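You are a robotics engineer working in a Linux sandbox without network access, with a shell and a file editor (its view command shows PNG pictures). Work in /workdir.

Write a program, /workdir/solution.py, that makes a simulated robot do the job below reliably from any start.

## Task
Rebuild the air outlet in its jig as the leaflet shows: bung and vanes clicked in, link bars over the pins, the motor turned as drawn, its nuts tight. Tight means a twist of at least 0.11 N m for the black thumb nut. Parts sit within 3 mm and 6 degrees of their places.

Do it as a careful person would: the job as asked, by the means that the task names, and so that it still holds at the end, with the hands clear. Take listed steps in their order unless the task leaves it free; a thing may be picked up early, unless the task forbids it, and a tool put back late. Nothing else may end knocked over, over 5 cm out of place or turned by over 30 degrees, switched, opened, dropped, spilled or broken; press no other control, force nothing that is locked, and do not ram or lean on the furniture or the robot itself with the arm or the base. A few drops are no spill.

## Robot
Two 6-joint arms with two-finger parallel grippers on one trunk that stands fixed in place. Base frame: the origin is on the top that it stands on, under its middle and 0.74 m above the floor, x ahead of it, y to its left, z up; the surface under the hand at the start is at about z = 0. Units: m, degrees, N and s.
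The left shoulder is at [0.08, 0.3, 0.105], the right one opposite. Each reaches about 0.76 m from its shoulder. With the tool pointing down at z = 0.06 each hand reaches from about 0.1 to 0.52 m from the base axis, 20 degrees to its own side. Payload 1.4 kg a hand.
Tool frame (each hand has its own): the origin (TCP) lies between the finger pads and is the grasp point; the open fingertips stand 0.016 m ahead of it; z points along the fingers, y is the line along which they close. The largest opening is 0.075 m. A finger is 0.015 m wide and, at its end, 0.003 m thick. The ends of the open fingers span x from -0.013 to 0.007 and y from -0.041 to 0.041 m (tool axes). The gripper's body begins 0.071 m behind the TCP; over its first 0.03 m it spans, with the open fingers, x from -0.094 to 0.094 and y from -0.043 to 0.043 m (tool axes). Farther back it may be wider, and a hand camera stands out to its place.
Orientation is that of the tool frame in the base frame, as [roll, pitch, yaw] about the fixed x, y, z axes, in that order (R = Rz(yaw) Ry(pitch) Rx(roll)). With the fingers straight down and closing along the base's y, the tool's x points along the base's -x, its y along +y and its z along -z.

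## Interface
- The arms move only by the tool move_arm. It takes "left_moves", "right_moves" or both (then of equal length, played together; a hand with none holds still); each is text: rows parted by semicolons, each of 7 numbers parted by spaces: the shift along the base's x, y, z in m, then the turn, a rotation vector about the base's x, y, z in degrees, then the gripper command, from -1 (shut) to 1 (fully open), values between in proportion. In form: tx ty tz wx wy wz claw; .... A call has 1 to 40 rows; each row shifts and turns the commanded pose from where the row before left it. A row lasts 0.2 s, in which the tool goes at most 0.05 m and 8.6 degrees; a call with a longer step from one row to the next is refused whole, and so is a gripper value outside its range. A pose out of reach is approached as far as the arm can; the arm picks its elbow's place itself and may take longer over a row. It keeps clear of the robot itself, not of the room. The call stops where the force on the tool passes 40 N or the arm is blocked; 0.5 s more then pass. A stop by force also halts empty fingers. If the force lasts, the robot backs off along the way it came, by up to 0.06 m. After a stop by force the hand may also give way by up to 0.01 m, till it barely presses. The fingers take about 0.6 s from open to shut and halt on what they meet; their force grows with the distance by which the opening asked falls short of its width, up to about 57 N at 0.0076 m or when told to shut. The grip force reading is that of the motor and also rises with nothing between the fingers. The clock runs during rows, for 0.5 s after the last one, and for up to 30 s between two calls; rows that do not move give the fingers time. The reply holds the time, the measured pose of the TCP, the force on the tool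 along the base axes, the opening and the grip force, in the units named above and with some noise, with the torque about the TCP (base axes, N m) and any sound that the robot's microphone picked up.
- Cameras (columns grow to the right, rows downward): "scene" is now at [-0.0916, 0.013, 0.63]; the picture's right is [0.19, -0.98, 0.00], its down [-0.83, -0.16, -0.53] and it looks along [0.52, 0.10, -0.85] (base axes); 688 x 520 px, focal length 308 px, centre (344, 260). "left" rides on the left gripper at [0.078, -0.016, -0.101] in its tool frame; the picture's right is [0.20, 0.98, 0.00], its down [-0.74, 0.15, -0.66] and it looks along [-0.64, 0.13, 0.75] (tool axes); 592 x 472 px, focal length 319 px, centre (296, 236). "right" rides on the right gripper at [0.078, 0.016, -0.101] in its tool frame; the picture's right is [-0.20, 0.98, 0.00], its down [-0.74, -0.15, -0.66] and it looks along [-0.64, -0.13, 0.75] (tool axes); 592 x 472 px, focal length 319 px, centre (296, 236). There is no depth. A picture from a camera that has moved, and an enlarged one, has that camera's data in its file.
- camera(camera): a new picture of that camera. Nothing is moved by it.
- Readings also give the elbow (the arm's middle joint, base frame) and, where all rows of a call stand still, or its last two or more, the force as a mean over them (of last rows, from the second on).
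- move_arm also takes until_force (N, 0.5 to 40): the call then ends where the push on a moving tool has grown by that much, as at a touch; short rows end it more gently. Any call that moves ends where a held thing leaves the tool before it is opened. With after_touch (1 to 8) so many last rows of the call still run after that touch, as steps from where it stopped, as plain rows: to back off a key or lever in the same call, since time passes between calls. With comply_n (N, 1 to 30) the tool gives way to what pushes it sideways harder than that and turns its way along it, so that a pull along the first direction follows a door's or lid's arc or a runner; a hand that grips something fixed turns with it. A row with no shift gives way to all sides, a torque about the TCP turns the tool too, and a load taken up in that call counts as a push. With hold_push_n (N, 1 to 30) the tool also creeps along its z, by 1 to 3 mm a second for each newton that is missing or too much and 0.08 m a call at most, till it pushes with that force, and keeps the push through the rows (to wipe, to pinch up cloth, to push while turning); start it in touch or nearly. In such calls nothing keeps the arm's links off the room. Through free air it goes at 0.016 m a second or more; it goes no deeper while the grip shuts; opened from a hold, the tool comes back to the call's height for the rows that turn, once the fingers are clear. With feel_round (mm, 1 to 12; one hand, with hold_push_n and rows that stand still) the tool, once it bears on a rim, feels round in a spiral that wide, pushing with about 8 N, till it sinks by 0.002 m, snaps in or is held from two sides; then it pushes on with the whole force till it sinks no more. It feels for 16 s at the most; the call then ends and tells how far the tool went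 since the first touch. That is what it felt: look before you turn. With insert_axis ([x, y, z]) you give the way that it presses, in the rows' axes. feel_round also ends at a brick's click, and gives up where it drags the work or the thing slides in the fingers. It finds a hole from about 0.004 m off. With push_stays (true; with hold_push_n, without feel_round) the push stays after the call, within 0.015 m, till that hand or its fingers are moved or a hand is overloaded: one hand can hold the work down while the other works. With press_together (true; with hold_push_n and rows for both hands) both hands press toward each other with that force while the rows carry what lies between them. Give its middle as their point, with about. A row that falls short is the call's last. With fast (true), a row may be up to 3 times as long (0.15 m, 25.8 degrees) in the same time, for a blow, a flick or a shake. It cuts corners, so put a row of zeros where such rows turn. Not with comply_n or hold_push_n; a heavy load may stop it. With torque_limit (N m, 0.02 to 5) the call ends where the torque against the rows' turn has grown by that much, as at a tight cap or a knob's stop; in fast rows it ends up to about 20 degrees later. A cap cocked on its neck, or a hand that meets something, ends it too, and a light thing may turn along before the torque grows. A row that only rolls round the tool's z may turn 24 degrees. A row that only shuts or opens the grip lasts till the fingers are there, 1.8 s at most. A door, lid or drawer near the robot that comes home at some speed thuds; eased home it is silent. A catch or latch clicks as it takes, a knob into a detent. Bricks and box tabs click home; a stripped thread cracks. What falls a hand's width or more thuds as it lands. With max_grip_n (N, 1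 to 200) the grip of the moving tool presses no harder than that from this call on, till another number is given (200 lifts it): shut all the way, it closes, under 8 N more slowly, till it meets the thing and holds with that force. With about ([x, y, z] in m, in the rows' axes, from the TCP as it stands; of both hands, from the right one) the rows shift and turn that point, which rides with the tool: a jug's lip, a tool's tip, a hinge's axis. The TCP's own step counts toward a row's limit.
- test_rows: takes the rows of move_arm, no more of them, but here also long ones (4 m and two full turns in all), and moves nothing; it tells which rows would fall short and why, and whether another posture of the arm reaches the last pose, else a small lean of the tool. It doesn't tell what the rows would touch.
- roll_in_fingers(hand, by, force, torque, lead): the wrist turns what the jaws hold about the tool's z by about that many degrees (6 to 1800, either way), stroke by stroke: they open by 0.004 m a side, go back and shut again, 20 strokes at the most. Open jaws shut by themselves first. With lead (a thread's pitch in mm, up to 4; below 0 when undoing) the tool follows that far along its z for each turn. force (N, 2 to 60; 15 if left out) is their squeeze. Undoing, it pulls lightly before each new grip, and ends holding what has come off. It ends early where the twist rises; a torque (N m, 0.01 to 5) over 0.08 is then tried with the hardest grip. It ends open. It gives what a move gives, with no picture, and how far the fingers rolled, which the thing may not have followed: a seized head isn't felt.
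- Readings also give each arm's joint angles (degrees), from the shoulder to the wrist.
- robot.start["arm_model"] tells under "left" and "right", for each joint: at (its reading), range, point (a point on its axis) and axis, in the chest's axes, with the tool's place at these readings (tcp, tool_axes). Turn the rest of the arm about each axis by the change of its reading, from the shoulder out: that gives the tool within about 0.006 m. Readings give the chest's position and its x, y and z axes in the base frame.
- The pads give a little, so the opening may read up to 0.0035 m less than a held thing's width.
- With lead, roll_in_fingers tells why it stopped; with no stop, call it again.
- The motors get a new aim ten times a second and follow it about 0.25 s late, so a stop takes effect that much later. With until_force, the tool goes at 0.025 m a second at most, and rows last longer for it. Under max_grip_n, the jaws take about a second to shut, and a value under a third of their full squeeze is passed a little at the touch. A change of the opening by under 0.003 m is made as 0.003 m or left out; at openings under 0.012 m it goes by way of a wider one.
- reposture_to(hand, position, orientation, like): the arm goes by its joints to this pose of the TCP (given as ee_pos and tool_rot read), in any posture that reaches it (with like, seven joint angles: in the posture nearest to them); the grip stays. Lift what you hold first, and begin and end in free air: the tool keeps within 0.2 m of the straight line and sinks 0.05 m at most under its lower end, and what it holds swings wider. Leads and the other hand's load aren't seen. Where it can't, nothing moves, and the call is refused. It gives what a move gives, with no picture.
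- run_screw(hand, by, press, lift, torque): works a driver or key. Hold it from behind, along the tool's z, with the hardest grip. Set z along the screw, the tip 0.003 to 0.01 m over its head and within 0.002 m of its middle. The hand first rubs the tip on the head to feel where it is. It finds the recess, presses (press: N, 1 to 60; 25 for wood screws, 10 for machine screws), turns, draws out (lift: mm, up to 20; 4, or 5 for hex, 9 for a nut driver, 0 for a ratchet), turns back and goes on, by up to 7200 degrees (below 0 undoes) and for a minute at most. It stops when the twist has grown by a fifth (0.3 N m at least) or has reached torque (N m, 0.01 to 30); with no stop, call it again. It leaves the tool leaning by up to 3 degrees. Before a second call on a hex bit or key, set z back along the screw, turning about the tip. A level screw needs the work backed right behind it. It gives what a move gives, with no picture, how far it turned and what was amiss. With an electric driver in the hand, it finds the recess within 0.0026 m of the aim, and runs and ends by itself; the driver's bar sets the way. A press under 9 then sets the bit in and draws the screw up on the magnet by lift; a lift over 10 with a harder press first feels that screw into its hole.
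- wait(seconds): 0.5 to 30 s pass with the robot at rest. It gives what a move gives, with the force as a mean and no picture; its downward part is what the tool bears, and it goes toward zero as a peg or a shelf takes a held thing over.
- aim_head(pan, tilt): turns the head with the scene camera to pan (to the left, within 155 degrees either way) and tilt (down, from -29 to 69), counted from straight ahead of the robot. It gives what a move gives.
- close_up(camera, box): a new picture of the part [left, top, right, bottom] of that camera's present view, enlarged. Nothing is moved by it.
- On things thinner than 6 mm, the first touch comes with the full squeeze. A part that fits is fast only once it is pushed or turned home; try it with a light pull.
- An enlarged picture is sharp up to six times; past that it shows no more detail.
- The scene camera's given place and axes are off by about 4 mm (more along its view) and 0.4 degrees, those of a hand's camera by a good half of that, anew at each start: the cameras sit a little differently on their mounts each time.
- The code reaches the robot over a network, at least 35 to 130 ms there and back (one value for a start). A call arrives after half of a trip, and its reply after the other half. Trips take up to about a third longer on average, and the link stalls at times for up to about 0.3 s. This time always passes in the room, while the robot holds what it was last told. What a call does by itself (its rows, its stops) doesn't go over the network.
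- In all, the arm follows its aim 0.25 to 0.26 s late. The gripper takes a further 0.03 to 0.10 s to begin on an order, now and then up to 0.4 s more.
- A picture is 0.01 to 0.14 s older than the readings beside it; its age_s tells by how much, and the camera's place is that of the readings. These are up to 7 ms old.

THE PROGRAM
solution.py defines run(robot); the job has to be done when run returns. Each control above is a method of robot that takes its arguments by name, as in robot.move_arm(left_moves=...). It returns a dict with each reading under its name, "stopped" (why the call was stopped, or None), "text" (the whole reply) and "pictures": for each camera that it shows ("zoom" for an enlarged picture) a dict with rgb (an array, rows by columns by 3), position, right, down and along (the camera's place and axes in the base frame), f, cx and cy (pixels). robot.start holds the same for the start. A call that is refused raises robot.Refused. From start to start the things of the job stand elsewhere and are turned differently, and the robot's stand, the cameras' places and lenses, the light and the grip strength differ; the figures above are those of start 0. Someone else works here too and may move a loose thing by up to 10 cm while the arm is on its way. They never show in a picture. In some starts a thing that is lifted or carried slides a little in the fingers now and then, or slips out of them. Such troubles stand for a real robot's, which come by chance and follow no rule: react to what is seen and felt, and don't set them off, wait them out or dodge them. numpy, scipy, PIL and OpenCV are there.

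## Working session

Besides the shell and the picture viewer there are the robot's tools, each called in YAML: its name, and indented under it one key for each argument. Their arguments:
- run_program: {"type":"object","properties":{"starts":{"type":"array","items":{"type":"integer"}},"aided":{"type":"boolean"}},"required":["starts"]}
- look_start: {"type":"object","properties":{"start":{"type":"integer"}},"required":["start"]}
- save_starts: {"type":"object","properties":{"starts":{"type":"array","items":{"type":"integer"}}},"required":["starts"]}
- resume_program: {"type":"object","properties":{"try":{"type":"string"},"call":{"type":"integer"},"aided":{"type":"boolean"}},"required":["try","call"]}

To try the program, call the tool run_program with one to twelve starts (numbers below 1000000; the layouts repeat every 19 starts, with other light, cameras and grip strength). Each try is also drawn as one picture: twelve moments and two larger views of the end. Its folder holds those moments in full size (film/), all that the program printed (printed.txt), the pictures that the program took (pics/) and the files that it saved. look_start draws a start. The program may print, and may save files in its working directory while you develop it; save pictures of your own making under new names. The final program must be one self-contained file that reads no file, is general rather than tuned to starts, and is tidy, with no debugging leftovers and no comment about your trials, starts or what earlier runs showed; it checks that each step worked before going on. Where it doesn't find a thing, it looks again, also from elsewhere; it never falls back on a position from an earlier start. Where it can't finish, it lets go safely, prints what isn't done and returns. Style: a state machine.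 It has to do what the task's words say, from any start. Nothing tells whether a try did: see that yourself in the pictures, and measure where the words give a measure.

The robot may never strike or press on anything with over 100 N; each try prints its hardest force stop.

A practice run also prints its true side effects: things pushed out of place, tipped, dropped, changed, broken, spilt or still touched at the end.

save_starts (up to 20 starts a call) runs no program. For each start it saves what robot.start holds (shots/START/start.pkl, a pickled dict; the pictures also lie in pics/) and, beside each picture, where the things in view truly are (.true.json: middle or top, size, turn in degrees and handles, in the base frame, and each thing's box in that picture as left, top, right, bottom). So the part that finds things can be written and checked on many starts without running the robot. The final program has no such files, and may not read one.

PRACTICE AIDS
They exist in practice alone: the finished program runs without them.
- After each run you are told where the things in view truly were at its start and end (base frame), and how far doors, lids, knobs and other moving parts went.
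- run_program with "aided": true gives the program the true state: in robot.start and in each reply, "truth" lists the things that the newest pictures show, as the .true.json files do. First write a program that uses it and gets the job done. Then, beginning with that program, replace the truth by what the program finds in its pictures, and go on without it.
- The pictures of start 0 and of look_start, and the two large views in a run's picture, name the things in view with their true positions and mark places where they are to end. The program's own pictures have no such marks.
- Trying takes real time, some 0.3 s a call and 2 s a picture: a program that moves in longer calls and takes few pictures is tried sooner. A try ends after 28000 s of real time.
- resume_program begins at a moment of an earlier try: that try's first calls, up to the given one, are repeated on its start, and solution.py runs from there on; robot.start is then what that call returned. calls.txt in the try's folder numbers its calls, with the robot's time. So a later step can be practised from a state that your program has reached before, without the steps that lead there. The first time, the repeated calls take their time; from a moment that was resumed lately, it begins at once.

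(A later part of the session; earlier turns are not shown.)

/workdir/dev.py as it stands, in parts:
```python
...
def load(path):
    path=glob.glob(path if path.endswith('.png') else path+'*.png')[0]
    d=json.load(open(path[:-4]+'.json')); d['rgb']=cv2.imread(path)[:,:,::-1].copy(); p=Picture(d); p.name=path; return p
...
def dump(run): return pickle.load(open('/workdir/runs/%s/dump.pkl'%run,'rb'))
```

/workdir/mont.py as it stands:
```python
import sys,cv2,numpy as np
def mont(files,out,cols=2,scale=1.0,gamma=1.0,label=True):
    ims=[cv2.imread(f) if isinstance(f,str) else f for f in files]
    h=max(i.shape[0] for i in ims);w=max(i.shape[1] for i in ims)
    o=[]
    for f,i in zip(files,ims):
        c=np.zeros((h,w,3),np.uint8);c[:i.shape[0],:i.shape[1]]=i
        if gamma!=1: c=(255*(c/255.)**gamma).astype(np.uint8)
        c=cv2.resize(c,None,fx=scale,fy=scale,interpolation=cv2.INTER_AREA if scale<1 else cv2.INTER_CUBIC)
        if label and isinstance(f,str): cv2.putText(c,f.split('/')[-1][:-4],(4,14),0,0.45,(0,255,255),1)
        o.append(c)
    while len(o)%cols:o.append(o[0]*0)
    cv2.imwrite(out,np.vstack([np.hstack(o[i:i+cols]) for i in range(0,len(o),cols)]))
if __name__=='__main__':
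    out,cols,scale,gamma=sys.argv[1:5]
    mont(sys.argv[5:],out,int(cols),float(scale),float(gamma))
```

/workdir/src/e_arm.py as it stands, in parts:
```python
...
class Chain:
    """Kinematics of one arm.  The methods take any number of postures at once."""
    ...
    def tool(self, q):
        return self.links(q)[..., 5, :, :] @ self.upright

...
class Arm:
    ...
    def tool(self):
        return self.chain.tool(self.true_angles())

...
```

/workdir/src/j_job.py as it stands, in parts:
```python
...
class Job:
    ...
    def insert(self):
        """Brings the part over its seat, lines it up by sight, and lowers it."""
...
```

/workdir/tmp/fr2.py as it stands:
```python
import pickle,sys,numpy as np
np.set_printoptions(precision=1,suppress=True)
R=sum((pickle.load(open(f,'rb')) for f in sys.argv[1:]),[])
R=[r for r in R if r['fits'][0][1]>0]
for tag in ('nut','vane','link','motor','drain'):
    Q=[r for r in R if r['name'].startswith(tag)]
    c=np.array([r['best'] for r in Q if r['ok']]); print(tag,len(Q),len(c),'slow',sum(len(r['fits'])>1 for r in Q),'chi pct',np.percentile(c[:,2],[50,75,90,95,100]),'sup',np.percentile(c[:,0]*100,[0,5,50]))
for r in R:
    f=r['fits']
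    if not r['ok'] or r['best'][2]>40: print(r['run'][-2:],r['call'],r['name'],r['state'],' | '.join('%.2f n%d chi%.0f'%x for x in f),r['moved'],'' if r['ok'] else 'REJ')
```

```bash
cd /workdir; (MOT=0 python3 tmp/refr.py tmp/fr_c.pkl 031_start{45,46,47,48,49,50}) > tmp/fr_a.txt 2>&1 &
(time MOT=0 python3 tmp/refr.py tmp/fr_d.pkl 031_start{51,52,53,54,55,56}) > tmp/fr_b.txt 2>&1; wait; python3 tmp/fr2.py tmp/fr_c.pkl tmp/fr_d.pkl | grep nut
```

```text
nut 145 139 slow 46 chi pct [ 7.3 12.6 21.  31.2 72.3] sup [75.4 83.5 92.9]
46 519 nut 2 insert 0.97 n281 chi41 | 0.97 n282 chi41 | 0.97 n283 chi41 [ 0.2 -0.6  1.6] 
47 476 nut 2 check 1.00 n79 chi5 [0. 0. 0.] REJ
49 527 nut 2 check 0.67 n40 chi0 | 1.00 n60 chi41 | 0.67 n40 chi0 [0. 0. 0.] REJ
50 522 nut 2 insert 0.92 n93 chi49 | 0.96 n94 chi62 | 0.93 n96 chi49 [-0.5 -1.  -0.9] 
50 530 nut 2 check 0.00 n60 chi2 | 0.00 n60 chi1 | 0.00 n60 chi1 [0. 0. 0.] REJ
51 451 nut 1 insert 0.87 n152 chi71 | 0.87 n152 chi71 | 0.89 n155 chi72 [-0.8  0.  -1.5] 
51 550 nut 2 insert 0.43 n54 chi65 | 0.82 n149 chi72 | 0.84 n151 chi72 [-2.2  4.9  2.3] 
51 552 nut 2 insert 0.64 n83 chi104 | 0.85 n107 chi175 | 0.54 n64 chi82 [0. 0. 0.] REJ
51 561 nut 2 check 0.94 n282 chi68 | 0.93 n283 chi67 | 0.93 n278 chi68 [-2.7  1.9 -0.4] 
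54 404 nut 1 check 0.67 n68 chi2 | 0.88 n72 chi15 | 0.67 n68 chi2 [0. 0. 0.] REJ
54 496 nut 2 check 0.52 n31 chi0 | 1.00 n61 chi48 | 1.00 n61 chi48 [0. 0. 0.] REJ
```

```bash
cd /workdir; for s in 51 52 55 56; do echo == $s; grep -B9 "does not get round" runs/031_start$s/log.txt | cut -c1-170 | grep -v "plan t\|frame "; done
```

```text
== 51
  75 vane 1 pick t129 real182 right F[-3.3 -5.9 -1.4] gap 33.5
  79    fit vane board OK sup 0.92 n551 col 0.75 sh 1.00 at [452.4 125.1  36.9] yaw -10 up 1.00 moved [ 1.8  0.8 -1.1  0.2 -0.2 -0.1] n039
  80       steer [ 1.3 -2.2 -2.3] F[ 4.5 -0.9  1.3] gap 33.5
  81    fit vane board OK sup 0.94 n543 col 0.60 sh 0.52 at [452.8 125.1  38.2] yaw -10 up 1.00 moved [ 0.2  0.1  1.3  0.1  0.2 -0. ] n040
  82       steer [ 2.8 -2.3  1.5] F[ 3.5 -0.7  1. ] gap 33.5
  83       steer [-2.2  0.4 -4.6] F[-0.4  0.8 -3.5] gap 33.5
  84       steer [ 0.1 -0.2 -3.2] F[ 4.5 -1.3  0.7] gap 33.5
  85       steer [-0.7  0.1 -7.7] F[ 1.3  0.5 -1.9] gap 33.5
  86       steer [-0.4 -0.1 -3.5] F[ 4.4 -2.1  0.8] gap 33.5
  86   SETBACK Setback('the hand does not get round it')
--
 341 motor pick t582 real658 right F[ 0.9 -0.6  0.9] gap 58.6
 345    fit motor OK sup 0.83 n284 col 0.62 sh 1.00 at [ 577.9 -489.1   15.5] yaw -130 up 1.00 moved [ 0.   3.3  0.8 -0.3  0.2 -0.1] n092
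 346       steer [-10.    6.9 -20.9] F[-3.4  0.4 -1.1] gap 58.6
 347    fit motor OK sup 0.83 n350 col 0.66 sh 1.00 at [ 573.5 -485.1   14.5] yaw -130 up 1.00 moved [-0.3 -6.  -1.  -0.1  0.6  0. ] n093
 348       steer [ 9.3 -5.7 12.6] F[ 5.6 -4.1  0.4] gap 58.6
 349       steer [ 7.8 -5.3 17.2] F[-1.6  2.8  0.1] gap 58.6
 350       steer [ 3.  -1.2  4.3] F[-1.3  1.3  0.4] gap 58.6
 351       steer [-0.8  1.3  5.4] F[-5.1  4.4 -1. ] gap 58.6
 352       steer [ 3.3 -0.9 10.6] F[-2.4 -0.1  1.1] gap 58.6
 352   SETBACK Setback('the hand does not get round it')
== 52
 218 vane 4 pick t383 real481 left F[ 0.8  0.6 -2.4] gap 34.3
 221    fit vane board OK sup 0.81 n352 col 0.89 sh 1.00 at [466.8 110.3  37. ] yaw 9 up 1.00 moved [ 0.5  0.5 -0.5  0.   0.2  0.1] n111
 222       steer [ 0.1  0.7 -5.1] F[ 1.4 -2.3  1.5] gap 34.3
 223    fit vane board OK sup 0.93 n326 col 0.65 sh 0.49 at [467.3 109.7  37.5] yaw 9 up 1.00 moved [ 0.5 -0.7  0.6 -0.1 -0.1 -0. ] n112
 224       steer [1.4 0.2 4.2] F[-0.8 -0.6  1.2] gap 34.3
 225       steer [ 0.3  0.2 -5.5] F[-0.2  0.1 -2.5] gap 34.3
 226       steer [-1.6  2.3  2.1] F[-0.9  0.1  0.2] gap 34.3
 227       steer [-1.1 -0.7 -1.8] F[ 1.1  0.8 -2.2] gap 34.3
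 228       steer [ 1.5 -0.9  4.1] F[-0.4  0.2  1.6] gap 34.3
 228   SETBACK Setback('the hand does not get round it')
== 55
 450 nut 2 pick t954 real1197 right F[-0.8 -1.1 -2.6] gap 42.3
 453    fit nut OK sup 0.91 n115 col 0.79 sh 1.00 at [ 314.8 -408.9   11.2] yaw 131 up -0.18 moved [-0.   1.4 -2.6  1.7  0.2 -0.1] n104
 454       steer [-0.1  1.2  0.5] F[-0.7 -1.   1.5] gap 36.3
 455    fit nut OK sup 0.75 n133 col 0.79 sh 1.00 at [ 315.2 -408.7   11.9] yaw 130 up -0.17 moved [-0.7  0.4 -0.1 -0.4 -0.1 -0.1] n105
 456       steer [-0.5 -0.8  3.9] F[ 1.1 -1.6  6.2] gap 36.3
 457       steer [ 1.7 -0.7 -0.9] F[ 1.2  0.9 -2.6] gap 36.3
 458       steer [ 1.  -1.   3.6] F[ 0.8 -3.5  6.5] gap 36.3
 459       steer [-0.5  0.8  0.1] F[-1.6  0.4 -0.9] gap 36.3
 460       steer [-0.1 -0.4  3.6] F[ 1.6 -2.   9.8] gap 36.3
 460   SETBACK Setback('the hand does not get round it')
--
 461 nut 2 pick t980 real1219 right F[ 0.7  0.3 -3.4] gap 36.3
 464    fit nut OK sup 0.86 n108 col 0.77 sh 1.00 at [ 316.7 -409.3   11.7] yaw 141 up -0.19 moved [-0.3  0.6  1.4 -0.8  1.1 -2.1] n106
 465       steer [ 1.2 -0.2 -4.3] F[0.7 0.  2.6] gap 36.3
 466    fit nut OK sup 0.84 n143 col 0.69 sh 1.00 at [ 316.4 -408.6   12.6] yaw 129 up -0.20 moved [-0.9  0.1 -0.9 -0.5  0.5  0.2] n107
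 467       steer [-0.3  0.   4.4] F[-1.9  1.1  6.8] gap 36.3
 468       steer [-0.1 -0.5  0.4] F[-0.4 -0.9 -2.5] gap 36.3
 469       steer [-1.6  0.9  4.2] F[-1.2  0.5 10.8] gap 36.3
 470       steer [-0.9  1.4 -0.3] F[-0.8 -1.  -2. ] gap 36.3
 471       steer [-1.4  1.3  3.8] F[-1.5  1.2 11.3] gap 36.3
 471   SETBACK Setback('the hand does not get round it')
== 56
 393 nut 1 pick t675 real783 right F[-0.4 -0.8 -2.4] gap 58.8
 397    fit nut OK sup 0.83 n91 col 0.51 sh 1.00 at [ 157.2 -207.5    9. ] yaw 85 up -0.03 moved [ 0.5  2.6 -5.8  0.1 -1.8 -0.2] n112
 398       steer [-3.1 -7.1  7.3] F[1.  0.  0.8] gap 36.7
 399    fit nut OK sup 0.78 n120 col 0.48 sh 1.00 at [ 157.  -205.6    9.1] yaw -83 up 0.01 moved [ 0.  -0.7  1.9 -0.5  0.4  0.1] n113
 400       steer [ 1.2 -3.   4. ] F[-1.2  5.7 -0.2] gap 36.7
 401       steer [-0.3  2.6 -9. ] F[ 0.5 -4.4  0.3] gap 36.7
 402       steer [-9.1 -6.6  4.8] F[-1.4  4.6  0. ] gap 36.7
 403       steer [1.3 0.2 0.7] F[ 1.2 -4.5 -1. ] gap 36.7
 404       steer [-6.5 -1.6  0.5] F[-0.9  4.2  0. ] gap 36.7
 404   SETBACK Setback('the hand does not get round it')
```

```bash
cd /workdir; cat tmp/fo.py; python3 tmp/fo.py runs/031_start51 341 356; echo; python3 tmp/fo.py runs/031_start51 76 90; echo; python3 tmp/fo.py runs/031_start52 219 230; echo; python3 tmp/fo.py runs/031_start56 394 406
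```

```text
import sys,pickle,numpy as np
np.set_printoptions(precision=2,suppress=True,linewidth=200)
D=pickle.load(open(sys.argv[1]+'/dump.pkl','rb')); a,b=int(sys.argv[2]),int(sys.argv[3]); d=np.degrees
for e in D:
    if e['what']=='follow' and a<=e['call']<=b:
        p=e['path']; st=p[-1]-(p[-2] if len(p)>1 else e['begin'])
        print(e['call'],e['state'],'n%d'%len(p),'free' if e['free'] else '','q',d(e['q']).round(0),'\n    move',d(p[-1]-e['begin']),'err',d(e['true']-p[-1]),'\n    aim-q',d(e['aim']-e['q']),'bias',d(e['lag'][:,0]),'band',d(e['lag'][:,1]))
343 pick n8 free q [-33.  51.  41.  67.  76. 100.] 
    move [-3.14  3.3  -2.98  4.95 -7.99 -2.85] err [-0.13 -1.29  0.61 -7.22 -0.15  0.01] 
    aim-q [-0.12  0.86 -1.22  1.14  0.32 -0.09] bias [0. 0. 0. 0. 0. 0.] band [0.53 1.13 0.97 1.17 1.04 0.83]
346 pick n6 free q [-32.  54.  49.  69.  77. 100.] 
    move [0.38 0.92 8.52 0.06 0.16 0.31] err [0.08 1.64 1.61 1.18 0.02 0.13] 
    aim-q [ 0.46 -0.54 -0.66 -0.02  0.07  0.7 ] bias [0. 0. 0. 0. 0. 0.] band [0.53 1.13 0.97 1.17 1.04 0.83]
348 pick n3 free q [-31.  50.  53.  61.  76. 101.] 
    move [ 0.58 -4.1   6.54 -7.15 -0.12  0.55] err [-0.01 -0.46 -1.76 -0.98  0.02 -0.24] 
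    aim-q [ 0.46 -2.18  1.1  -1.25 -0.19  0.95] bias [-0.07 -1.58 -1.56 -1.08  0.   -0.12] band [0.53 1.07 0.89 1.16 1.04 0.83]
349 pick n2 free q [-32.  49.  50.  64.  77. 100.] 
    move [-0.39  0.61 -1.14  3.84 -0.03 -0.17] err [-0.04 -1.26 -1.32 -0.92  0.03  0.04] 
    aim-q [-0.56  0.97 -1.01  1.34 -0.16 -0.85] bias [-0.07 -1.33 -1.37 -0.44  0.    0.03] band [0.53 0.88 1.   0.87 1.04 0.85]
350 pick n6 free q [-31.  50.  54.  61.  77. 101.] 
    move [ 0.44  1.11  4.22 -1.94 -0.02  0.38] err [ 0.07 -0.49 -0.03 -0.64  0.01  0.25] 
    aim-q [ 0.39  0.46 -0.26 -0.61 -0.12  0.63] bias [-0.05 -1.11 -0.68  0.01  0.    0.02] band [0.52 1.08 0.4  1.27 1.04 0.85]
351 pick n2 free q [-32.  50.  52.  65.  77. 100.] 
    move [-0.47  0.64 -2.87  3.5  -0.03 -0.66] err [ 0.09 -1.    0.59 -0.05  0.03  0.02] 
    aim-q [-0.66  1.52 -1.7   1.38 -0.04 -0.88] bias [-0.07 -0.9  -0.66  0.29  0.   -0.05] band [0.5  1.26 0.42 1.01 1.04 0.81]
352 pick n3 free q [-31.  50.  53.  63.  77. 101.] 
    move [ 0.31  0.85  2.31 -2.81 -0.01  0.39] err [ 0.11 -0.51 -1.39  0.71  0.01  0.26] 
    aim-q [ 0.31  1.07  1.11 -1.42 -0.01  0.5 ] bias [-0.1  -0.8  -0.93  0.31  0.   -0.06] band [0.52 1.34 0.66 1.03 1.04 0.82]
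353 recover n4  q [-33.  49.  46.  70.  77. 100.] 
    move [-1.    0.09 -6.71  6.91 -0.07 -1.04] err [-0.14 -0.75 -0.44  0.17  0.07 -0.11] 
    aim-q [-0.5   1.78 -1.11  1.13 -0.24 -0.78] bias [-0.13 -0.6  -0.74 -0.01  0.   -0.13] band [0.5  1.5  0.82 1.32 1.04 0.75]
355 pick n15 free q [-17.  53.  37.  64. 114.  65.] 
    move [ 15.55   1.89  -7.84  -0.33  37.41 -35.03] err [-0.12  1.24 -1.   -5.31 -0.05  0.03] 
    aim-q [ 0.12 -1.47  1.39 -1.16  0.2  -0.11] bias [-0.13 -0.6  -0.74 -0.01  0.   -0.13] band [0.5  1.5  0.82 1.32 1.04 0.75]

76 pick n25 free q [  1. -24.  92.  62.  92.   1.] 
    move [-63.7  -62.25  30.2    8.19  -1.61  -3.28] err [ 0.28 -0.28 -0.02 -0.23 -0.73 -1.43] 
    aim-q [-0.61 -0.86  0.86 -1.2   0.88  0.87] bias [0. 0. 0. 0. 0. 0.] band [0.42 1.11 0.88 1.29 1.2  0.83]
77 pick n13 free q [16. 31. 67. 71. 90.  8.] 
    move [ 16.35  54.57 -25.54   1.03   1.13   6.56] err [-0.27  1.87 -1.66  1.32 -0.81 -0.67] 
    aim-q [ 0.48 -0.51  0.63 -0.95  2.04  1.64] bias [-0.    0.13 -0.12 -0.31  0.04  0.12] band [0.21 1.22 0.89 1.02 1.3  0.85]
80 pick n3 free q [16. 31. 74. 64. 90.  9.] 
    move [ 0.25 -1.6   8.5  -8.63  1.    0.54] err [-0.14  1.61 -1.91  1.38 -0.9   0.16] 
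    aim-q [ 0.61 -2.88  2.71 -2.7   2.24  1.38] bias [ 0.13 -0.38  0.07 -0.31  0.04  0.45] band [0.33 0.77 0.74 1.02 1.3  1.1 ]
82 pick n3 free q [16. 31. 76. 60. 90.  8.] 
    move [ 0.13 -0.42  3.36 -3.82  0.97 -0.21] err [ 0.05  0.47 -1.07  0.27 -0.56 -0.63] 
    aim-q [ 0.45 -2.23  2.47 -2.69  2.35 -0.03] bias [ 0.15 -0.64  0.4  -0.92  0.3   0.4 ] band [0.35 0.99 1.01 1.49 1.5  1.06]
83 pick n2 free q [16. 31. 75. 63. 91.  9.] 
    move [-0.04 -1.1  -0.67  2.09  0.56  0.64] err [ 0.04  1.1  -0.62  1.03  0.03  0.1 ] 
    aim-q [ 0.16 -3.1   0.11 -0.49  2.16  1.38] bias [ 0.15 -0.84  0.95 -1.05  0.52  0.61] band [0.35 1.16 1.44 1.59 1.67 0.86]
84 pick n2 free q [16. 31. 77. 60. 90.  9.] 
    move [-0.05 -0.47  2.35 -3.4  -0.03 -0.11] err [ 0.05  0.47  0.01 -0.12  0.03 -0.03] 
    aim-q [ 0.14 -2.93  2.4  -2.56  0.77  0.06] bias [ 0.15 -1.05  1.23 -1.55  0.51  0.58] band [0.35 1.32 1.17 1.11 1.66 0.83]
85 pick n3 free q [16. 31. 76. 62. 90.  9.] 
    move [-0.04 -1.1  -1.74  2.48 -0.03  0.03] err [ 0.04  1.07  0.11 -0.08  0.03 -0.03] 
    aim-q [ 0.1  -3.72 -0.04 -0.36  0.46  0.63] bias [ 0.15 -1.2   1.22 -1.5   0.51  0.58] band [0.35 1.44 1.16 1.07 1.66 0.83]
86 pick n1 free q [16. 31. 77. 60. 90.  9.] 
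    move [-0.05 -0.45  1.62 -2.28 -0.03  0.03] err [ 0.05  0.45  0.11 -0.1   0.03 -0.03] 
    aim-q [ 0.   -3.39  2.26 -2.46  0.45  0.62] bias [ 0.15 -1.37  1.17 -1.46  0.51  0.58] band [0.35 1.58 1.21 1.1  1.66 0.83]
87 recover n4  q [16. 30. 73. 66. 90.  8.] 
    move [ 0.08 -1.48 -4.46  5.94  0.01  0.08] err [-0.08  0.39 -0.08  0.04 -0.01 -0.09] 
    aim-q [ 0.28 -3.49  0.02 -0.39  0.51  0.96] bias [ 0.15 -1.46  1.13 -1.42  0.51  0.58] band [0.35 1.64 1.17 1.06 1.66 0.83]
88 pick n11 free q [17. 19. 86. 54. 92.  9.] 
    move [  0.6  -11.93  12.99 -11.79   1.25   0.35] err [ 0.13  0.5  -0.06  0.02 -0.34  0.09] 
    aim-q [ 0.38 -3.59  2.34 -2.5   2.51  1.18] bias [ 0.15 -1.46  1.13 -1.42  0.51  0.58] band [0.35 1.64 1.17 1.06 1.66 0.83]

219 pick n12 free q [ 35.  36.  59.  68. 104.  43.] 
    move [ -6.11  30.69 -44.2   11.09   4.07   3.12] err [-0.02  0.46 -1.14  0.68 -0.12 -0.01] 
    aim-q [-0.44  0.74  0.08  0.5   1.13  0.68] bias [ 0.01 -0.29 -0.09 -0.09  0.02 -0.07] band [0.5  1.55 1.01 1.25 0.97 0.71]
222 pick n4 free q [ 35.  36.  67.  60. 104.  43.] 
    move [-0.33 -0.26  7.96 -7.58 -0.09 -0.23] err [-0.03  0.58  0.17 -0.18  0.09 -0.14] 
    aim-q [-0.41  0.19  0.83 -1.23 -0.27 -0.63] bias [ 0.03 -0.55  0.26 -0.41  0.09 -0.05] band [0.48 1.33 0.72 0.99 1.02 0.72]
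224 pick n2 free q [ 34.  36.  68.  58. 103.  42.] 
    move [-0.39  0.45  1.46 -2.74 -0.21 -0.34] err [-0.17 -0.39 -0.26  0.07 -0.1  -0.07] 
    aim-q [-0.27  1.18  1.08 -1.29 -0.84 -0.62] bias [ 0.04 -0.55  0.18 -0.32  0.09 -0.01] band [0.48 1.33 0.65 0.92 1.02 0.68]
225 pick n2 free q [ 35.  36.  68.  59. 104.  43.] 
    move [ 0.51 -0.36 -1.11  2.14  0.18  0.41] err [-0.04  0.31  0.73 -0.81 -0.02 -0.06] 
    aim-q [ 0.56 -2.2  -1.15  1.38  1.13  0.73] bias [ 0.08 -0.47  0.28 -0.35  0.12  0.01] band [0.45 1.39 0.73 0.94 1.   0.67]
226 pick n2 free q [ 34.  36.  68.  58. 104.  42.] 
    move [-0.31  0.44  0.65 -1.39 -0.06 -0.28] err [-0.1  -0.38  0.12  0.54  0.06 -0.06] 
    aim-q [-0.26  1.3   0.88 -1.81 -0.   -0.58] bias [ 0.09 -0.59 -0.05  0.03  0.12  0.03] band [0.46 1.51 1.06 1.29 1.   0.68]
227 pick n2 free q [ 35.  36.  67.  60. 104.  43.] 
    move [ 0.45 -0.37 -1.5   1.66  0.02  0.4 ] err [ 0.13  0.18  0.07  0.04 -0.02  0.13] 
    aim-q [ 0.41 -2.27 -1.18  1.25  0.12  0.57] bias [ 0.12 -0.48 -0.1  -0.2   0.12  0.04] band [0.44 1.61 1.02 1.5  1.   0.67]
228 pick n2 free q [ 35.  36.  68.  57. 104.  42.] 
    move [-0.48  0.57  1.31 -2.25 -0.06 -0.47] err [-0.   -0.37 -0.24 -0.12  0.06  0.03] 
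    aim-q [-0.33  1.49  1.17 -1.58 -0.09 -0.66] bias [ 0.07 -0.53 -0.13 -0.21  0.12  0.01] band [0.4  1.66 1.04 1.48 1.   0.64]
229 recover n4  q [ 36.  35.  64.  63. 104.  43.] 
    move [ 0.86 -1.8  -3.55  5.55  0.22  0.86] err [ 0.04  0.16 -0.03 -0.14  0.09  0.09] 
    aim-q [ 0.44 -2.34 -1.1   1.4   1.03  0.55] bias [ 0.08 -0.41 -0.03 -0.16  0.12 -0.  ] band [0.4  1.77 1.13 1.43 1.   0.65]
230 pick n4 free q [ 34.  41.  50.  75. 100.  42.] 
    move [ -1.79   6.67 -14.83  12.32  -3.9   -1.14] err [ 0.17 -0.23  0.19 -0.27  0.21  0.  ] 
    aim-q [-0.49  1.58 -1.32  1.53 -1.08 -0.65] bias [ 0.08 -0.41 -0.03 -0.16  0.12 -0.  ] band [0.4  1.77 1.13 1.43 1.   0.65]

394 pick n13 free q [ -0. -27.  94.  72.  90.   4.] 
    move [-21.39 -40.35  -6.13   5.47   1.03 -20.82] err [ 0.34 -0.88 -0.1   0.13  0.12  0.33] 
    aim-q [-0.64 -0.42 -1.32  1.06  0.4  -0.96] bias [ 0.1  -0.24 -0.29  0.18  0.01  0.21] band [0.27 0.93 1.22 0.96 1.02 0.69]
395 pick n31 free q [ 73.  25.  95.  26.  72. -24.] 
    move [ 71.51  50.12   2.33 -49.43 -22.34 -24.19] err [ 1.84  0.93 -1.87  0.92  1.42  0.95] 
    aim-q [-0.36  1.28 -1.27 -1.98 -0.74 -0.45] bias [ 0.48  0.77 -1.76  0.37 -0.83 -0.67] band [1.01 1.46 1.22 1.42 1.19 1.  ]
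398 pick n4 free q [ 72.  28.  96.  19.  71. -25.] 
    move [-1.21  3.18  2.55 -5.89 -0.87 -0.15] err [ 0.58 -0.24 -0.67 -0.63 -0.05 -0.2 ] 
    aim-q [-1.13  1.62  0.18 -1.25 -2.06 -1.56] bias [ 0.34  0.31 -1.37 -0.1  -1.2  -1.03] band [0.88 1.06 0.89 1.77 0.9  0.73]
400 pick n4 free q [ 73.  31.  95.  19.  71. -25.] 
    move [ 0.03  2.5  -0.05 -0.87  0.14  0.32] err [ 0.    0.13 -1.03  0.59  0.04 -0.17] 
    aim-q [-0.29  1.44 -1.19 -1.93 -0.34 -0.13] bias [ 0.07  0.42 -1.04  0.2  -1.18 -1.03] band [1.09 1.14 1.17 1.55 0.88 0.73]
401 pick n3 free q [ 72.  30.  97.  20.  71. -25.] 
    move [-0.57 -2.27  2.24  0.51 -0.39 -0.3 ] err [ 0.07  1.   -0.03  0.4   0.31 -0.14] 
    aim-q [-1.08 -1.74  0.17  1.3  -2.36 -1.6 ] bias [ 0.07  0.37 -1.04  0.   -1.18 -0.98] band [1.09 1.1  1.17 1.7  0.88 0.76]
402 pick n2 free q [ 74.  31.  94.  19.  71. -25.] 
    move [ 0.5   1.14 -1.18 -1.5   0.04  0.62] err [ 1.21  0.21 -1.34  0.69 -0.04 -0.27] 
    aim-q [-0.06  1.24 -0.87 -2.39 -1.16  0.05] bias [ 0.04 -0.11 -1.02 -0.19 -1.27 -0.93] band [1.1  1.55 1.18 1.52 0.95 0.7 ]
403 pick n4 free q [ 72.  29.  97.  20.  70. -25.] 
    move [-1.78 -2.35  2.55  0.41 -0.31 -0.2 ] err [-0.27  0.11 -0.37  0.45 -0.38 -0.14] 
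    aim-q [-0.79 -1.77  0.55  0.83 -1.83 -1.47] bias [-0.17 -0.19 -0.53 -0.46 -1.27 -0.83] band [0.89 1.47 0.71 1.75 0.95 0.79]
404 pick n3 free q [ 73.  31.  95.  18.  71. -24.] 
    move [ 0.83  2.04 -0.84 -1.55  0.73  0.62] err [ 0.74 -0.01 -0.14  0.19 -0.04  0.12] 
    aim-q [ 0.02  1.28 -1.07 -2.41 -0.26 -0.17] bias [-0.05 -0.24 -0.37 -0.61 -1.18 -0.8 ] band [0.8  1.51 0.85 1.62 0.88 0.76]
405 recover n4  q [ 72.  26.  98.  22.  70. -25.] 
    move [-1.45 -5.19  2.53  3.11 -0.9  -1.22] err [ 0.33  0.22 -0.57  0.25  0.22  0.48] 
    aim-q [-1.19 -1.97  1.07  0.73 -2.26 -2.05] bias [-0.32 -0.23 -0.31 -0.69 -1.16 -0.84] band [0.54 1.52 0.79 1.68 0.89 0.72]
406 pick n32 free q [ -1. -26.  97.  73.  91.  -3.] 
    move [-71.51 -50.99  -1.86  50.96  21.48  23.34] err [-1.48 -1.03  1.2   0.54 -0.96 -0.81] 
    aim-q [ 0.6  -0.73 -1.18  0.45  0.69  0.68] bias [-0.32 -0.23 -0.31 -0.69 -1.16 -0.84] band [0.54 1.52 0.79 1.68 0.89 0.72]
```

```bash
cd /workdir; cat tmp/off2.py; python3 tmp/off2.py 031_start56 031_start51 2>&1 | head -90
```

```text
import sys; sys.path[:0]=['.','tmp']
import pickle,glob,numpy as np
from dev import *
np.set_printoptions(precision=1,suppress=True,linewidth=200)
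st=pickle.load(open('shots/0/start.pkl','rb'))
for run in sys.argv[1:]:
    D=pickle.load(open('runs/'+run+'/dump.pkl','rb')); side='right'
    c=Chain(st,side); A=[];b=[];C=[];S={}
    for e in D:
        if e['what']!='follow' or e['side']!=side or not e['free']: continue
        p=np.vstack([e['begin'],e['path']]); steps=np.diff(p,axis=0)
        leg=np.sum(steps*(np.cumprod((steps*steps[-1]>0)[::-1],0)[::-1]),0)
        T,jac=c.jacobian(e['q']); Ji=np.linalg.inv(jac)
        for j in range(6):
            if abs(leg[j])>1.5*DEG:
                r=np.zeros(12); r[j]=np.sign(leg[j]); r[6:9]=Ji[j,:3]*MM/DEG; r[9:]=Ji[j,3:]
                A.append(r); b.append((e['aim']-e['q'])[j]/DEG); C.append(e['call']); S[e['call']]=e['state']
    A=np.array(A);b=np.array(b);C=np.array(C); W=np.arange(len(b))//45; n=W.max()+1
    B=np.zeros((len(b),6+6*n)); B[:,:6]=A[:,:6]
    for k in range(n): B[W==k,6+6*k:12+6*k]=A[W==k,6:]
    x=np.linalg.solve(B.T@B+.02*np.eye(B.shape[1]),B.T@b); r=b-B@x
    print(run,'band',x[:6])
    for k in range(n): print('  calls',C[W==k].min(),C[W==k].max(),x[6+6*k:12+6*k],'sd %.2f'%r[W==k].std(),sorted(set(S[c] for c in C[W==k])))
031_start56 band [0.3 1.  1.1 1.1 0.9 0.8]
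  calls 11 69 [ 1.  -0.2  0.7 -0.  -0.2 -0.1] sd 0.24 ['pick', 'survey']
  calls 70 208 [ 1.2  1.3  1.5  0.4 -0.3  0.1] sd 0.34 ['insert', 'pick']
  calls 208 260 [-0.1 -0.3  0.3  0.1  0.   0.2] sd 0.38 ['insert', 'pick']
  calls 260 373 [ 1.1  0.3  0.4  0.  -0.1  0.3] sd 0.28 ['insert', 'pick', 'set_down']
  calls 373 425 [ 0.3  0.7  1.   0.2 -0.1  0.1] sd 0.24 ['insert', 'pick', 'set_down']
  calls 425 466 [ 0.1  0.6  1.   0.2 -0.1  0.1] sd 0.27 ['insert', 'pick', 'reach_nut', 'wind']
  calls 466 503 [ 0.4  0.7  2.   0.4 -0.1  0.2] sd 0.12 ['wind']
  calls 511 550 [-0.   0.3  0.5  0.1  0.1 -0. ] sd 0.21 ['insert', 'pick', 'reach_nut', 'wind']
  calls 554 599 [ 0.8 -0.3  1.6 -0.  -0.2  0.1] sd 0.17 ['recover', 'wind']
  calls 599 599 [ 0.  0.  0. -0.  0. -0.] sd 0.00 ['recover']
031_start51 band [0.6 0.9 0.8 1.  0.9 0.8]
  calls 16 76 [ 1.   0.7  0.4  0.1 -0.2 -0.3] sd 0.37 ['insert', 'pick', 'survey']
  calls 193 246 [ 0.9  0.   0.1  0.2 -0.  -0. ] sd 0.29 ['insert', 'pick']
  calls 246 346 [-0.5 -0.5 -1.4 -0.4  0.2  0.3] sd 0.47 ['insert', 'pick']
  calls 348 377 [-0.3 -1.5  8.  -0.4 -0.9  0.3] sd 0.92 ['pick']
  calls 377 409 [-1.6  1.   3.3  0.2 -0.1 -0.2] sd 1.22 ['insert', 'pick']
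  calls 410 448 [-0.5  1.  -0.9  0.2  0.1  0.4] sd 0.45 ['insert', 'pick', 'set_down']
  calls 448 500 [ 0.6 -0.8  2.  -0.1 -0.5 -0. ] sd 0.13 ['insert', 'reach_nut', 'wind']
  calls 500 549 [ 0.   0.3  0.3  0.1 -0.2  0.2] sd 0.23 ['insert', 'pick', 'set_down', 'wind']
  calls 549 575 [ 0.7  0.3  0.4 -0.1 -0.   0.1] sd 0.33 ['find', 'insert']
  calls 575 608 [ 0.2  0.6 -0.8  0.3  0.2  0.2] sd 0.60 ['find']
  calls 608 643 [ 1.3  0.1 -0.8 -0.1 -0.2  0.1] sd 0.45 ['find']
  calls 643 673 [ 0.6 -1.4 -0.8 -0.1  0.  -0.1] sd 0.57 ['find']
  calls 675 695 [-1.2 -0.8 -0.2  0.   0.5  0.1] sd 0.51 ['find']
  calls 695 731 [ 0.2 -2.  -0.4 -0.2  0.1 -0.2] sd 0.47 ['find']
  calls 731 770 [ 0.3  0.2 -0.8 -0.1  0.4  0.1] sd 0.54 ['find']
  calls 770 808 [-0.3 -0.9 -1.8  0.1  0.6 -0.7] sd 0.60 ['find']
  calls 808 842 [ 0.5 -1.6 -0.9 -0.3  0.3 -0.2] sd 0.59 ['find']
  calls 844 876 [-1.1 -1.6 -1.1 -0.7  0.6  0.1] sd 0.66 ['find']
  calls 876 884 [-1.  -0.2  0.2 -0.3  0.3  0. ] sd 0.41 ['find']
```

```bash
cd /workdir; grep -c reposture runs/031_*/calls.txt; grep -n reposture runs/031_start5[16]/calls.txt; python3 - <<'E'
import pickle,glob,numpy as np
np.set_printoptions(precision=1,suppress=True,linewidth=200)
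d=np.degrees
for f in sorted(glob.glob('runs/031_*/dump.pkl')+glob.glob('runs/027_*/dump.pkl')):
    for e in pickle.load(open(f,'rb')):
        if e['what']=='follow' and e['free'] and np.abs(d(e['true']-e['path'][-1])).max()>3.2: print(f[5:16],e['call'],e['side'],e['state'],len(e['path']),'q',d(e['q']).round(0),'err',d(e['true']-e['path'][-1]),'F',e['F'])
E
```

```text
runs/031_start45/calls.txt:4
runs/031_start46/calls.txt:4
runs/031_start47/calls.txt:4
runs/031_start48/calls.txt:4
runs/031_start49/calls.txt:2
runs/031_start50/calls.txt:2
runs/031_start51/calls.txt:10
runs/031_start52/calls.txt:4
runs/031_start53/calls.txt:4
runs/031_start54/calls.txt:3
runs/031_start55/calls.txt:4
runs/031_start56/calls.txt:5
runs/031_start51/calls.txt:73:73 127.5 s reposture_to
runs/031_start51/calls.txt:301:301 507.5 s reposture_to
runs/031_start51/calls.txt:339:339 580.8 s reposture_to
runs/031_start51/calls.txt:343:343 587.1 s reposture_to
runs/031_start51/calls.txt:355:355 610.3 s reposture_to
runs/031_start51/calls.txt:371:371 655.0 s reposture_to
runs/031_start51/calls.txt:387:387 698.4 s reposture_to
runs/031_start51/calls.txt:515:515 1077.9 s reposture_to
runs/031_start51/calls.txt:520:520 1085.5 s reposture_to
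runs/031_start51/calls.txt:728:728 1714.2 s reposture_to
runs/031_start56/calls.txt:100:100 165.7 s reposture_to
runs/031_start56/calls.txt:501:501 1027.6 s reposture_to
runs/031_start56/calls.txt:506:506 1034.4 s reposture_to
runs/031_start56/calls.txt:540:540 1099.5 s reposture_to
runs/031_start56/calls.txt:593:593 1296.0 s reposture_to
027_start42 342 right pick 10 q [-17.  -4. 114.  68.  79. -80.] err [  0.4   0.1   0.4   5.3   2.8 -10.8] F [-1.2, -1.0, -2.7]
031_start51 298 left insert 36 q [ 47.  25.  76.  68.  80. -39.] err [ 1.4  2.5 -3.7  3.9  2.1  1.5] F [-2.3, 3.6, -3.0]
031_start51 301 left insert 2 q [ 47.  25.  79.  66.  80. -39.] err [ 1.   2.6 -3.6  4.4  1.3  1.1] F [-0.2, 0.3, -0.5]
031_start51 339 right pick 22 q [-29.  49.  44.  69.  84. 103.] err [-0.2 -0.1 -0.7 -4.8 -0.  -0.2] F [-1.3, 0.4, -1.4]
031_start51 343 right pick 8 q [-33.  51.  41.  67.  76. 100.] err [-0.1 -1.3  0.6 -7.2 -0.2  0. ] F [-5.8, 4.5, -3.0]
031_start51 355 right pick 15 q [-17.  53.  37.  64. 114.  65.] err [-0.1  1.2 -1.  -5.3 -0.   0. ] F [5.5, -0.9, 1.1]
031_start51 371 right pick 3 q [-17.  56.  39.  63. 114.  65.] err [ 0.1  2.2  4.2 -8.5 -0.1 -0. ] F [6.1, -2.3, 0.0]
031_start51 387 right pick 8 q [-16.  55.  37.  63. 114.  65.] err [ 0.3  2.   2.8 -8.3  0.1 -0.1] F [7.0, -1.5, 1.0]
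031_start51 399 right pick 2 q [-17.  52.  45.  65. 114.  65.] err [-0.2 -0.2 -0.1  3.9 -0.1 -0.1] F [7.5, -2.7, 1.0]
```

```bash
cd /workdir; awk '$1>=66 && $1<=76' runs/031_start51/log.txt | cut -c1-170; sed -n 70,77p runs/031_start51/calls.txt; python3 - <<'E'
import pickle,glob,numpy as np
np.set_printoptions(precision=1,suppress=True,linewidth=200)
d=np.degrees
for e in pickle.load(open('runs/031_start51/dump.pkl','rb')):
    if e['what']=='follow' and e['side']=='left' and (e['call']<80 or 280<e['call']<325): print(e['call'],e['state'],len(e['path']),e['free'],'q',d(e['q']).round(0),'err',d(e['true']-e['path'][-1]),'aim-q',d(e['aim']-e['q']),'bias',d(e['lag'][:,0]))
E
```

```text
  66       press 9 off [-0.1  0.2 -0.5] [ 0.3 -0.1 -0. ] F[ 0.6  3.4 14. ] gap 14.6
  67       press 13 off [-0.9  0.3 -1.5] [ 0.3  0.1 -0.1] F[ 1.   2.5 16. ] gap 14.6
  68       press 17 off [-1.7  0.1 -1.9] [ 0.3  0.3 -0. ] F[ 0.   0.4 18.8] gap 14.6
  69    !! snap None
  69       press 21 off [-2.6  0.  -3.7] [ 0.3  0.6 -0.1] F[-0.7 -1.7 21. ] gap 14.6
  70       press 0 off [ 0.3  0.5 -0. ] [ 0.4 -0.2 -0.1] F[-0.6 -0.3  1.9] gap 14.6
  70 drain bung release t123 real176 right off [ 0.3  0.5 -0. ] [ 0.4 -0.2 -0.1] F[-0.6 -0.3  1.9] gap 14.6
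  72    !! None stopped in row 7 (right hand): the arm was blocked; the commanded pose is now the measured one
  74       steer [-0.9 -1.8  1.4] F[-3.3 -5.9 -1.4] gap 33.5
  74 drain bung plan t129 real181 right F[-3.3 -5.9 -1.4] gap 33.5
  74 drain bung check t129 real181 right F[-3.3 -5.9 -1.4] gap 33.5
  75    frame True 0.99 n243 tcp moved [ 0.4 -0.8 -0.9] [-0.1 -0.1  0. ] 
  75    fit bung OK sup 0.98 n212 col 0.94 sh 0.77 at [308.6 109.5  23.2] yaw 60 up 1.00 moved [ 0.8 -1.  -0.2  0.3 -0.1 -0.2] n038
  75 drain bung choose t129 real182 right F[-3.3 -5.9 -1.4] gap 33.5
  75 vane 1 plan t129 real182 right F[-3.3 -5.9 -1.4] gap 33.5
  75   move left final cost 0.5 to [320.3  71.4  21. ] lean 10>10
  75 vane 1 pick t129 real182 right F[-3.3 -5.9 -1.4] gap 33.5
70 122.8 s move_arm
71 124.2 s move_arm
72 126.7 s move_arm
73 127.5 s reposture_to
74 129.3 s move_arm
75 129.4 s close_up
76 136.2 s move_arm
77 140.2 s move_arm
14 survey 11 True q [ -0. -25.  95.  70.  90.  -1.] err [-0.1 -0.2 -0.  -0.2 -0.  -0.5] aim-q [ 0.2 -0.9  1.  -1.3  1.2 -0.4] bias [0. 0. 0. 0. 0. 0.]
21 survey 16 True q [ 64.   4.  81.  78. 106.  41.] err [ 0.3 -0.1  0.2  0.6  0.1  0.3] aim-q [ 0.2  1.2 -1.2  0.9  1.1  0.6] bias [0.  0.1 0.  0.1 0.  0.3]
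26 survey 24 True q [ 49.  -7. 104.  79.  81. -73.] err [-0.   0.3  0.2 -0.2  0.   0.3] aim-q [-0.5 -1.2  0.8 -0.  -1.2 -0.7] bias [-0.2  0.2 -0.1 -0.2 -0.   0.1]
31 survey 17 True q [44. 12. 84. 73. 89.  2.] err [-0.  -0.2  0.3 -0.5  0.  -0.2] aim-q [-0.5  1.4 -1.4 -0.8  1.   0.8] bias [-0.1  0.  -0.2 -0.2 -0.1 -0. ]
36 survey 10 True q [  9. -13.  96.  78.  72. -40.] err [-0.1 -0.2  0.1  0.3  0.1  0.1] aim-q [-0.4 -0.9  0.8  0.7 -1.3 -0.7] bias [-0.1  0.1 -0.3  0.  -0.1  0.1]
39 survey 10 True q [ -1. -25.  94.  68.  89.   2.] err [-0.2  0.2 -0.5  0.5 -0.3 -0.2] aim-q [-0.2 -1.1 -1.  -1.4  1.4  1. ] bias [-0.1  0.2 -0.3 -0.1 -0.1  0. ]
77 pick 13 True q [16. 31. 67. 71. 90.  8.] err [-0.3  1.9 -1.7  1.3 -0.8 -0.7] aim-q [ 0.5 -0.5  0.6 -1.   2.   1.6] bias [-0.   0.1 -0.1 -0.3  0.   0.1]
285 pick 21 True q [  7.  -8. 122.  66. 105.  98.] err [-0.1 -0.7  1.9 -1.8  0.3 -0.5] aim-q [ 0.8  1.7 -1.1  1.4  2.7  2.3] bias [ 0.2 -0.7 -0.1  0.5  1.5  1. ]
288 pick 3 True q [  5.  -6. 128.  59. 104.  97.] err [-0.7  0.1  1.8 -1.5 -0.7 -1. ] aim-q [ 0.5  1.5 -1.2  1.6  0.6  1.1] bias [ 0.3 -0.4 -0.3  0.8  1.3  1.2]
290 pick 2 True q [  4.  -5. 130.  55. 104.  96.] err [-0.6 -0.   1.2 -0.6 -0.2 -0.5] aim-q [ 0.5  1.6 -1.1  1.5  2.9  1.3] bias [ 0.4 -0.4 -0.5  1.4  1.6  1.5]
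291 pick 3 True q [  6.  -8. 128.  58. 104.  97.] err [-0.3 -2.4  1.9 -1.1 -0.1 -0.1] aim-q [ 1.1  0.  -3.2  3.2  2.9  2.4] bias [ 0.5 -0.4 -0.9  1.7  1.6  1.5]
292 pick 3 True q [  5.  -5. 130.  56. 104.  96.] err [-0.3 -0.2  0.7 -0.4 -0.1 -0.7] aim-q [ 0.5  1.7 -1.2  1.7  2.5  1.4] bias [ 0.6 -0.  -1.4  2.2  1.6  1.6]
293 pick 3 True q [  6.  -7. 127.  59. 104.  97.] err [-0.1 -1.2  0.8 -0.2 -0.1 -0.3] aim-q [ 1.1 -0.4 -3.1  3.4  2.   2.7] bias [ 0.7  0.1 -1.6  2.4  1.6  1.8]
294 pick 3 True q [  5.  -5. 129.  56. 104.  97.] err [ 0.2 -0.2  0.2  0.2 -0.1  0.3] aim-q [ 0.3  1.9 -1.2  1.4  2.3  1. ] bias [ 0.8  0.6 -2.   2.5  1.6  2. ]
296 pick 4 False q [  5.  -7. 126.  61. 104.  97.] err [ 0.  -0.3  0.4 -0.3 -0.   0. ] aim-q [ 0.6 -0.3 -3.4  3.6  1.7  1.7] bias [ 0.7  0.7 -2.1  2.4  1.6  1.9]
298 insert 36 True q [ 47.  25.  76.  68.  80. -39.] err [ 1.4  2.5 -3.7  3.9  2.1  1.5] aim-q [-0.3 -0.6  0.7 -0.6 -1.7 -0.4] bias [ 0.7  0.7 -2.1  2.4  1.6  1.9]
301 insert 2 True q [ 47.  25.  79.  66.  80. -39.] err [ 1.   2.6 -3.6  4.4  1.3  1.1] aim-q [-0.1 -0.  -0.1  0.  -0.1  0. ] bias [ 0.6  0.5 -2.   2.1  1.3  1.6]
303 insert 3 True q [ 46.  23.  83.  63.  78. -40.] err [ 0.3  0.8 -0.   1.2 -0.7  0. ] aim-q [-0.6 -1.9  0.9 -2.  -0.8 -0.9] bias [0. 0. 0. 0. 0. 0.]
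304 insert 3 True q [ 45.  22.  81.  63.  80. -40.] err [-0.4  0.1  0.4 -0.6  0.8  0. ] aim-q [-0.2 -1.9 -1.3  0.3  1.3 -0. ] bias [-0.3 -0.7 -0.  -1.1  0.6  0. ]
305 insert 2 True q [ 46.  22.  82.  61.  79. -40.] err [-0.1  0.  -0.3 -0.7  0.6  0. ] aim-q [ 0.2 -0.9  1.2 -1.3 -1.5 -0.1] bias [-0.2 -0.7 -0.2 -0.8  0.3  0. ]
306 insert 7 False q [ 46.  22.  85.  59.  79. -40.] err [-0.1 -0.6 -1.3  0.9  0.3 -0. ] aim-q [ 0.1  1.1  2.4 -2.3 -1.6  0. ] bias [-0.1 -0.7 -0.1 -0.6  0.   0. ]
308 feel 4 False q [ 46.  22.  85.  61.  78. -40.] err [ 0.  -0.3  0.7  0.  -0.5 -0. ] aim-q [ 0.5  2.1 -0.7  3.4 -1.8  0.5] bias [-0.1 -0.7 -0.1 -0.6  0.   0. ]
309 feel 3 False q [ 45.  22.  86.  59.  79. -41.] err [ 0.   0.1  0.8 -1.1  0.2 -0.4] aim-q [-1.   0.5  0.5 -1.2  3.1 -1. ] bias [-0.1 -0.7 -0.1 -0.6  0.   0. ]
314 release 4 False q [ 44.  20.  83.  63.  79. -42.] err [-0.2  0.1 -0.2 -0.6 -0.2 -0.4] aim-q [-0.3 -2.  -1.   0.9 -1.2 -0.5] bias [-0.1 -0.7 -0.1 -0.6  0.   0. ]
316 pick 20 True q [ -7.   4. 110.  68.  65. -96.] err [-0.1 -0.6  0.2 -0.8  0.3  0.5] aim-q [-0.1  1.1  0.8 -0.8 -0.2 -0.6] bias [-0.1 -0.7 -0.1 -0.6  0.   0. ]
319 pick 4 True q [ -6.   6. 115.  62.  64. -96.] err [-0.  -0.   0.   0.3 -0.2  0.1] aim-q [ 0.3  1.   0.9 -1.2 -1.1 -0.5] bias [-0.1 -0.4 -0.2 -0.2  0.   0. ]
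321 pick 3 True q [ -5.   7. 117.  57.  65. -94.] err [-0.1  0.  -0.  -0.   0.1  0. ] aim-q [ 0.4  1.   0.9 -1.1  1.2  0.9] bias [-0.1 -0.4 -0.2 -0.4  0.1  0. ]
323 pick 4 False q [ -5.   5. 114.  61.  65. -94.] err [ 0.  -0.5  0.2 -0.5 -0.   0. ] aim-q [-0.  -1.3 -1.4  0.9  0.2 -0. ] bias [-0.1 -0.4 -0.2 -0.4  0.   0. ]
324 insert 29 True q [ 57.  50.  36.  69.  76. -27.] err [ 0.2 -0.3 -0.7 -0.5  0.4  0.5] aim-q [ 0.1  1.3 -0.6  0.9  0.9  0.3] bias [-0.1 -0.4 -0.2 -0.4  0.   0. ]
```

```bash
cd /workdir; cat > tmp/far.py <<'E'
import sys; sys.path.insert(0,'.')
from dev import *
np.set_printoptions(precision=1,suppress=True,linewidth=200)
st=pickle.load(open('shots/0/start.pkl','rb')); d=np.degrees
C={s:Chain(st,s) for s in('left','right')}
for f in sorted(glob.glob('runs/031_*/dump.pkl')):
    for e in pickle.load(open(f,'rb')):
        if e['what']=='follow' and e['free'] and d(e['path'][-1][2])<46:
            c=C[e['side']]; a,b=c.tool(e['path'][-1]),c.tool(e['true']); sh=c.points[1]
            print(f[14:16],e['call'],e['side'][0],e['state'],len(e['path']),'want',d(e['path'][-1]).round(0),'err',d(e['true']-e['path'][-1]),'dpos',(b-a)[:3,3]*1000,'r %.3f'%np.linalg.norm(a[:3,3]-sh),'F',e['F'])
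E
python3 tmp/far.py | awk 'NR%3==0 || /^51 3[3-9]/' | head -70
```

```text
49 89 r insert 4 want [66. 53. 44. 69. 91.  6.] err [ 0.1  0.1  0.5 -0.1  0.1  0. ] dpos [-0.8 -1.  -2.7] r 0.492 F [-0.8, -1.1, 3.1]
50 493 r pick 21 want [ -9.  56.  42.  84. 112. -84.] err [ 0.1 -0.5 -0.4  0.  -0.7  0.1] dpos [1.9 2.  4.2] r 0.471 F [-6.8, 0.9, -0.6]
51 328 l insert 1 want [ 57.  49.  42.  67.  76. -30.] err [-0.1  0.4 -0.3  0.5 -0.1 -0.3] dpos [ 0.2  1.2 -2.4] r 0.508 F [-0.4, -0.2, -2.1]
51 330 l insert 2 want [ 57.  49.  42.  67.  76. -30.] err [-0.1  0.  -0.2  0.1 -0.1 -0.1] dpos [0.8 0.2 0.9] r 0.508 F [4.9, -6.0, 1.8]
51 339 r pick 22 want [-29.  49.  46.  84.  82. 101.] err [-0.2 -0.1 -0.7 -4.8 -0.  -0.2] dpos [ 18.6 -11.8   7.1] r 0.469 F [-1.3, 0.4, -1.4]
51 343 r pick 8 want [-33.  52.  41.  84.  74.  98.] err [-0.1 -1.3  0.6 -7.2 -0.2  0. ] dpos [ 21.7 -14.7  12.1] r 0.482 F [-5.8, 4.5, -3.0]
51 355 r pick 15 want [-17.  51.  39.  79. 111.  63.] err [-0.1  1.2 -1.  -5.3 -0.   0. ] dpos [23.7 -8.2 -2.2] r 0.479 F [5.5, -0.9, 1.1]
51 361 r pick 22 want [-17.  49.  44.  76. 111.  63.] err [-0.  -0.3 -1.8 -0.4  0.  -0.3] dpos [ 6.9 -2.5 11.3] r 0.475 F [0.7, -0.5, 1.4]
51 367 r pick 22 want [-17.  48.  44.  77. 111.  64.] err [-0.  -1.3  0.3 -0.3 -0.1 -0.1] dpos [ 0.5 -0.   9.9] r 0.473 F [-8.3, 1.0, -2.9]
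51 371 r pick 3 want [-17.  53.  35.  81. 111.  63.] err [ 0.1  2.2  4.2 -8.5 -0.1 -0. ] dpos [ 20.2  -5.3 -35. ] r 0.482 F [6.1, -2.3, 0.0]
51 377 r pick 20 want [-17.  49.  43.  77. 111.  64.] err [-0.   0.3 -1.3 -2.3 -0.1 -0.1] dpos [13.2 -3.9  5. ] r 0.475 F [-3.8, -0.3, -2.0]
51 383 r pick 20 want [-16.  48.  44.  77. 111.  64.] err [-0.  -0.1 -0.1  0.  -0.  -0. ] dpos [ 0.2 -0.   0.9] r 0.473 F [-1.9, -0.5, 0.2]
51 387 r pick 8 want [-17.  53.  35.  81. 111.  64.] err [ 0.3  2.   2.8 -8.3  0.1 -0.1] dpos [ 24.5  -5.1 -26. ] r 0.482 F [7.0, -1.5, 1.0]
51 393 r pick 22 want [-17.  50.  41.  78. 111.  64.] err [ 0.1 -0.3  1.7 -3.1  0.3  0.2] dpos [ 7.5 -1.8 -3.9] r 0.477 F [-6.9, 0.6, -2.8]
51 396 r pick 3 want [-17.  51.  45.  73. 111.  63.] err [-0.2  0.2  1.5 -0.8 -0.4 -0.3] dpos [-2.7  0.3 -8.9] r 0.487 F [-6.5, 2.7, -2.5]
52 125 r insert 2 want [ 62.  52.  45.  53.  83. -10.] err [-0.  -0.  -0.2  0.  -0.1  0. ] dpos [-0.2  0.5  1.2] r 0.553 F [-3.9, -6.9, -2.1]
56 84 r insert 38 want [ 63.  52.  45.  53.  83. -11.] err [ 0.2 -0.9  0.1 -0.1  0.2  0.2] dpos [-0.9  1.1  7.8] r 0.553 F [-4.3, -6.6, -2.2]
```

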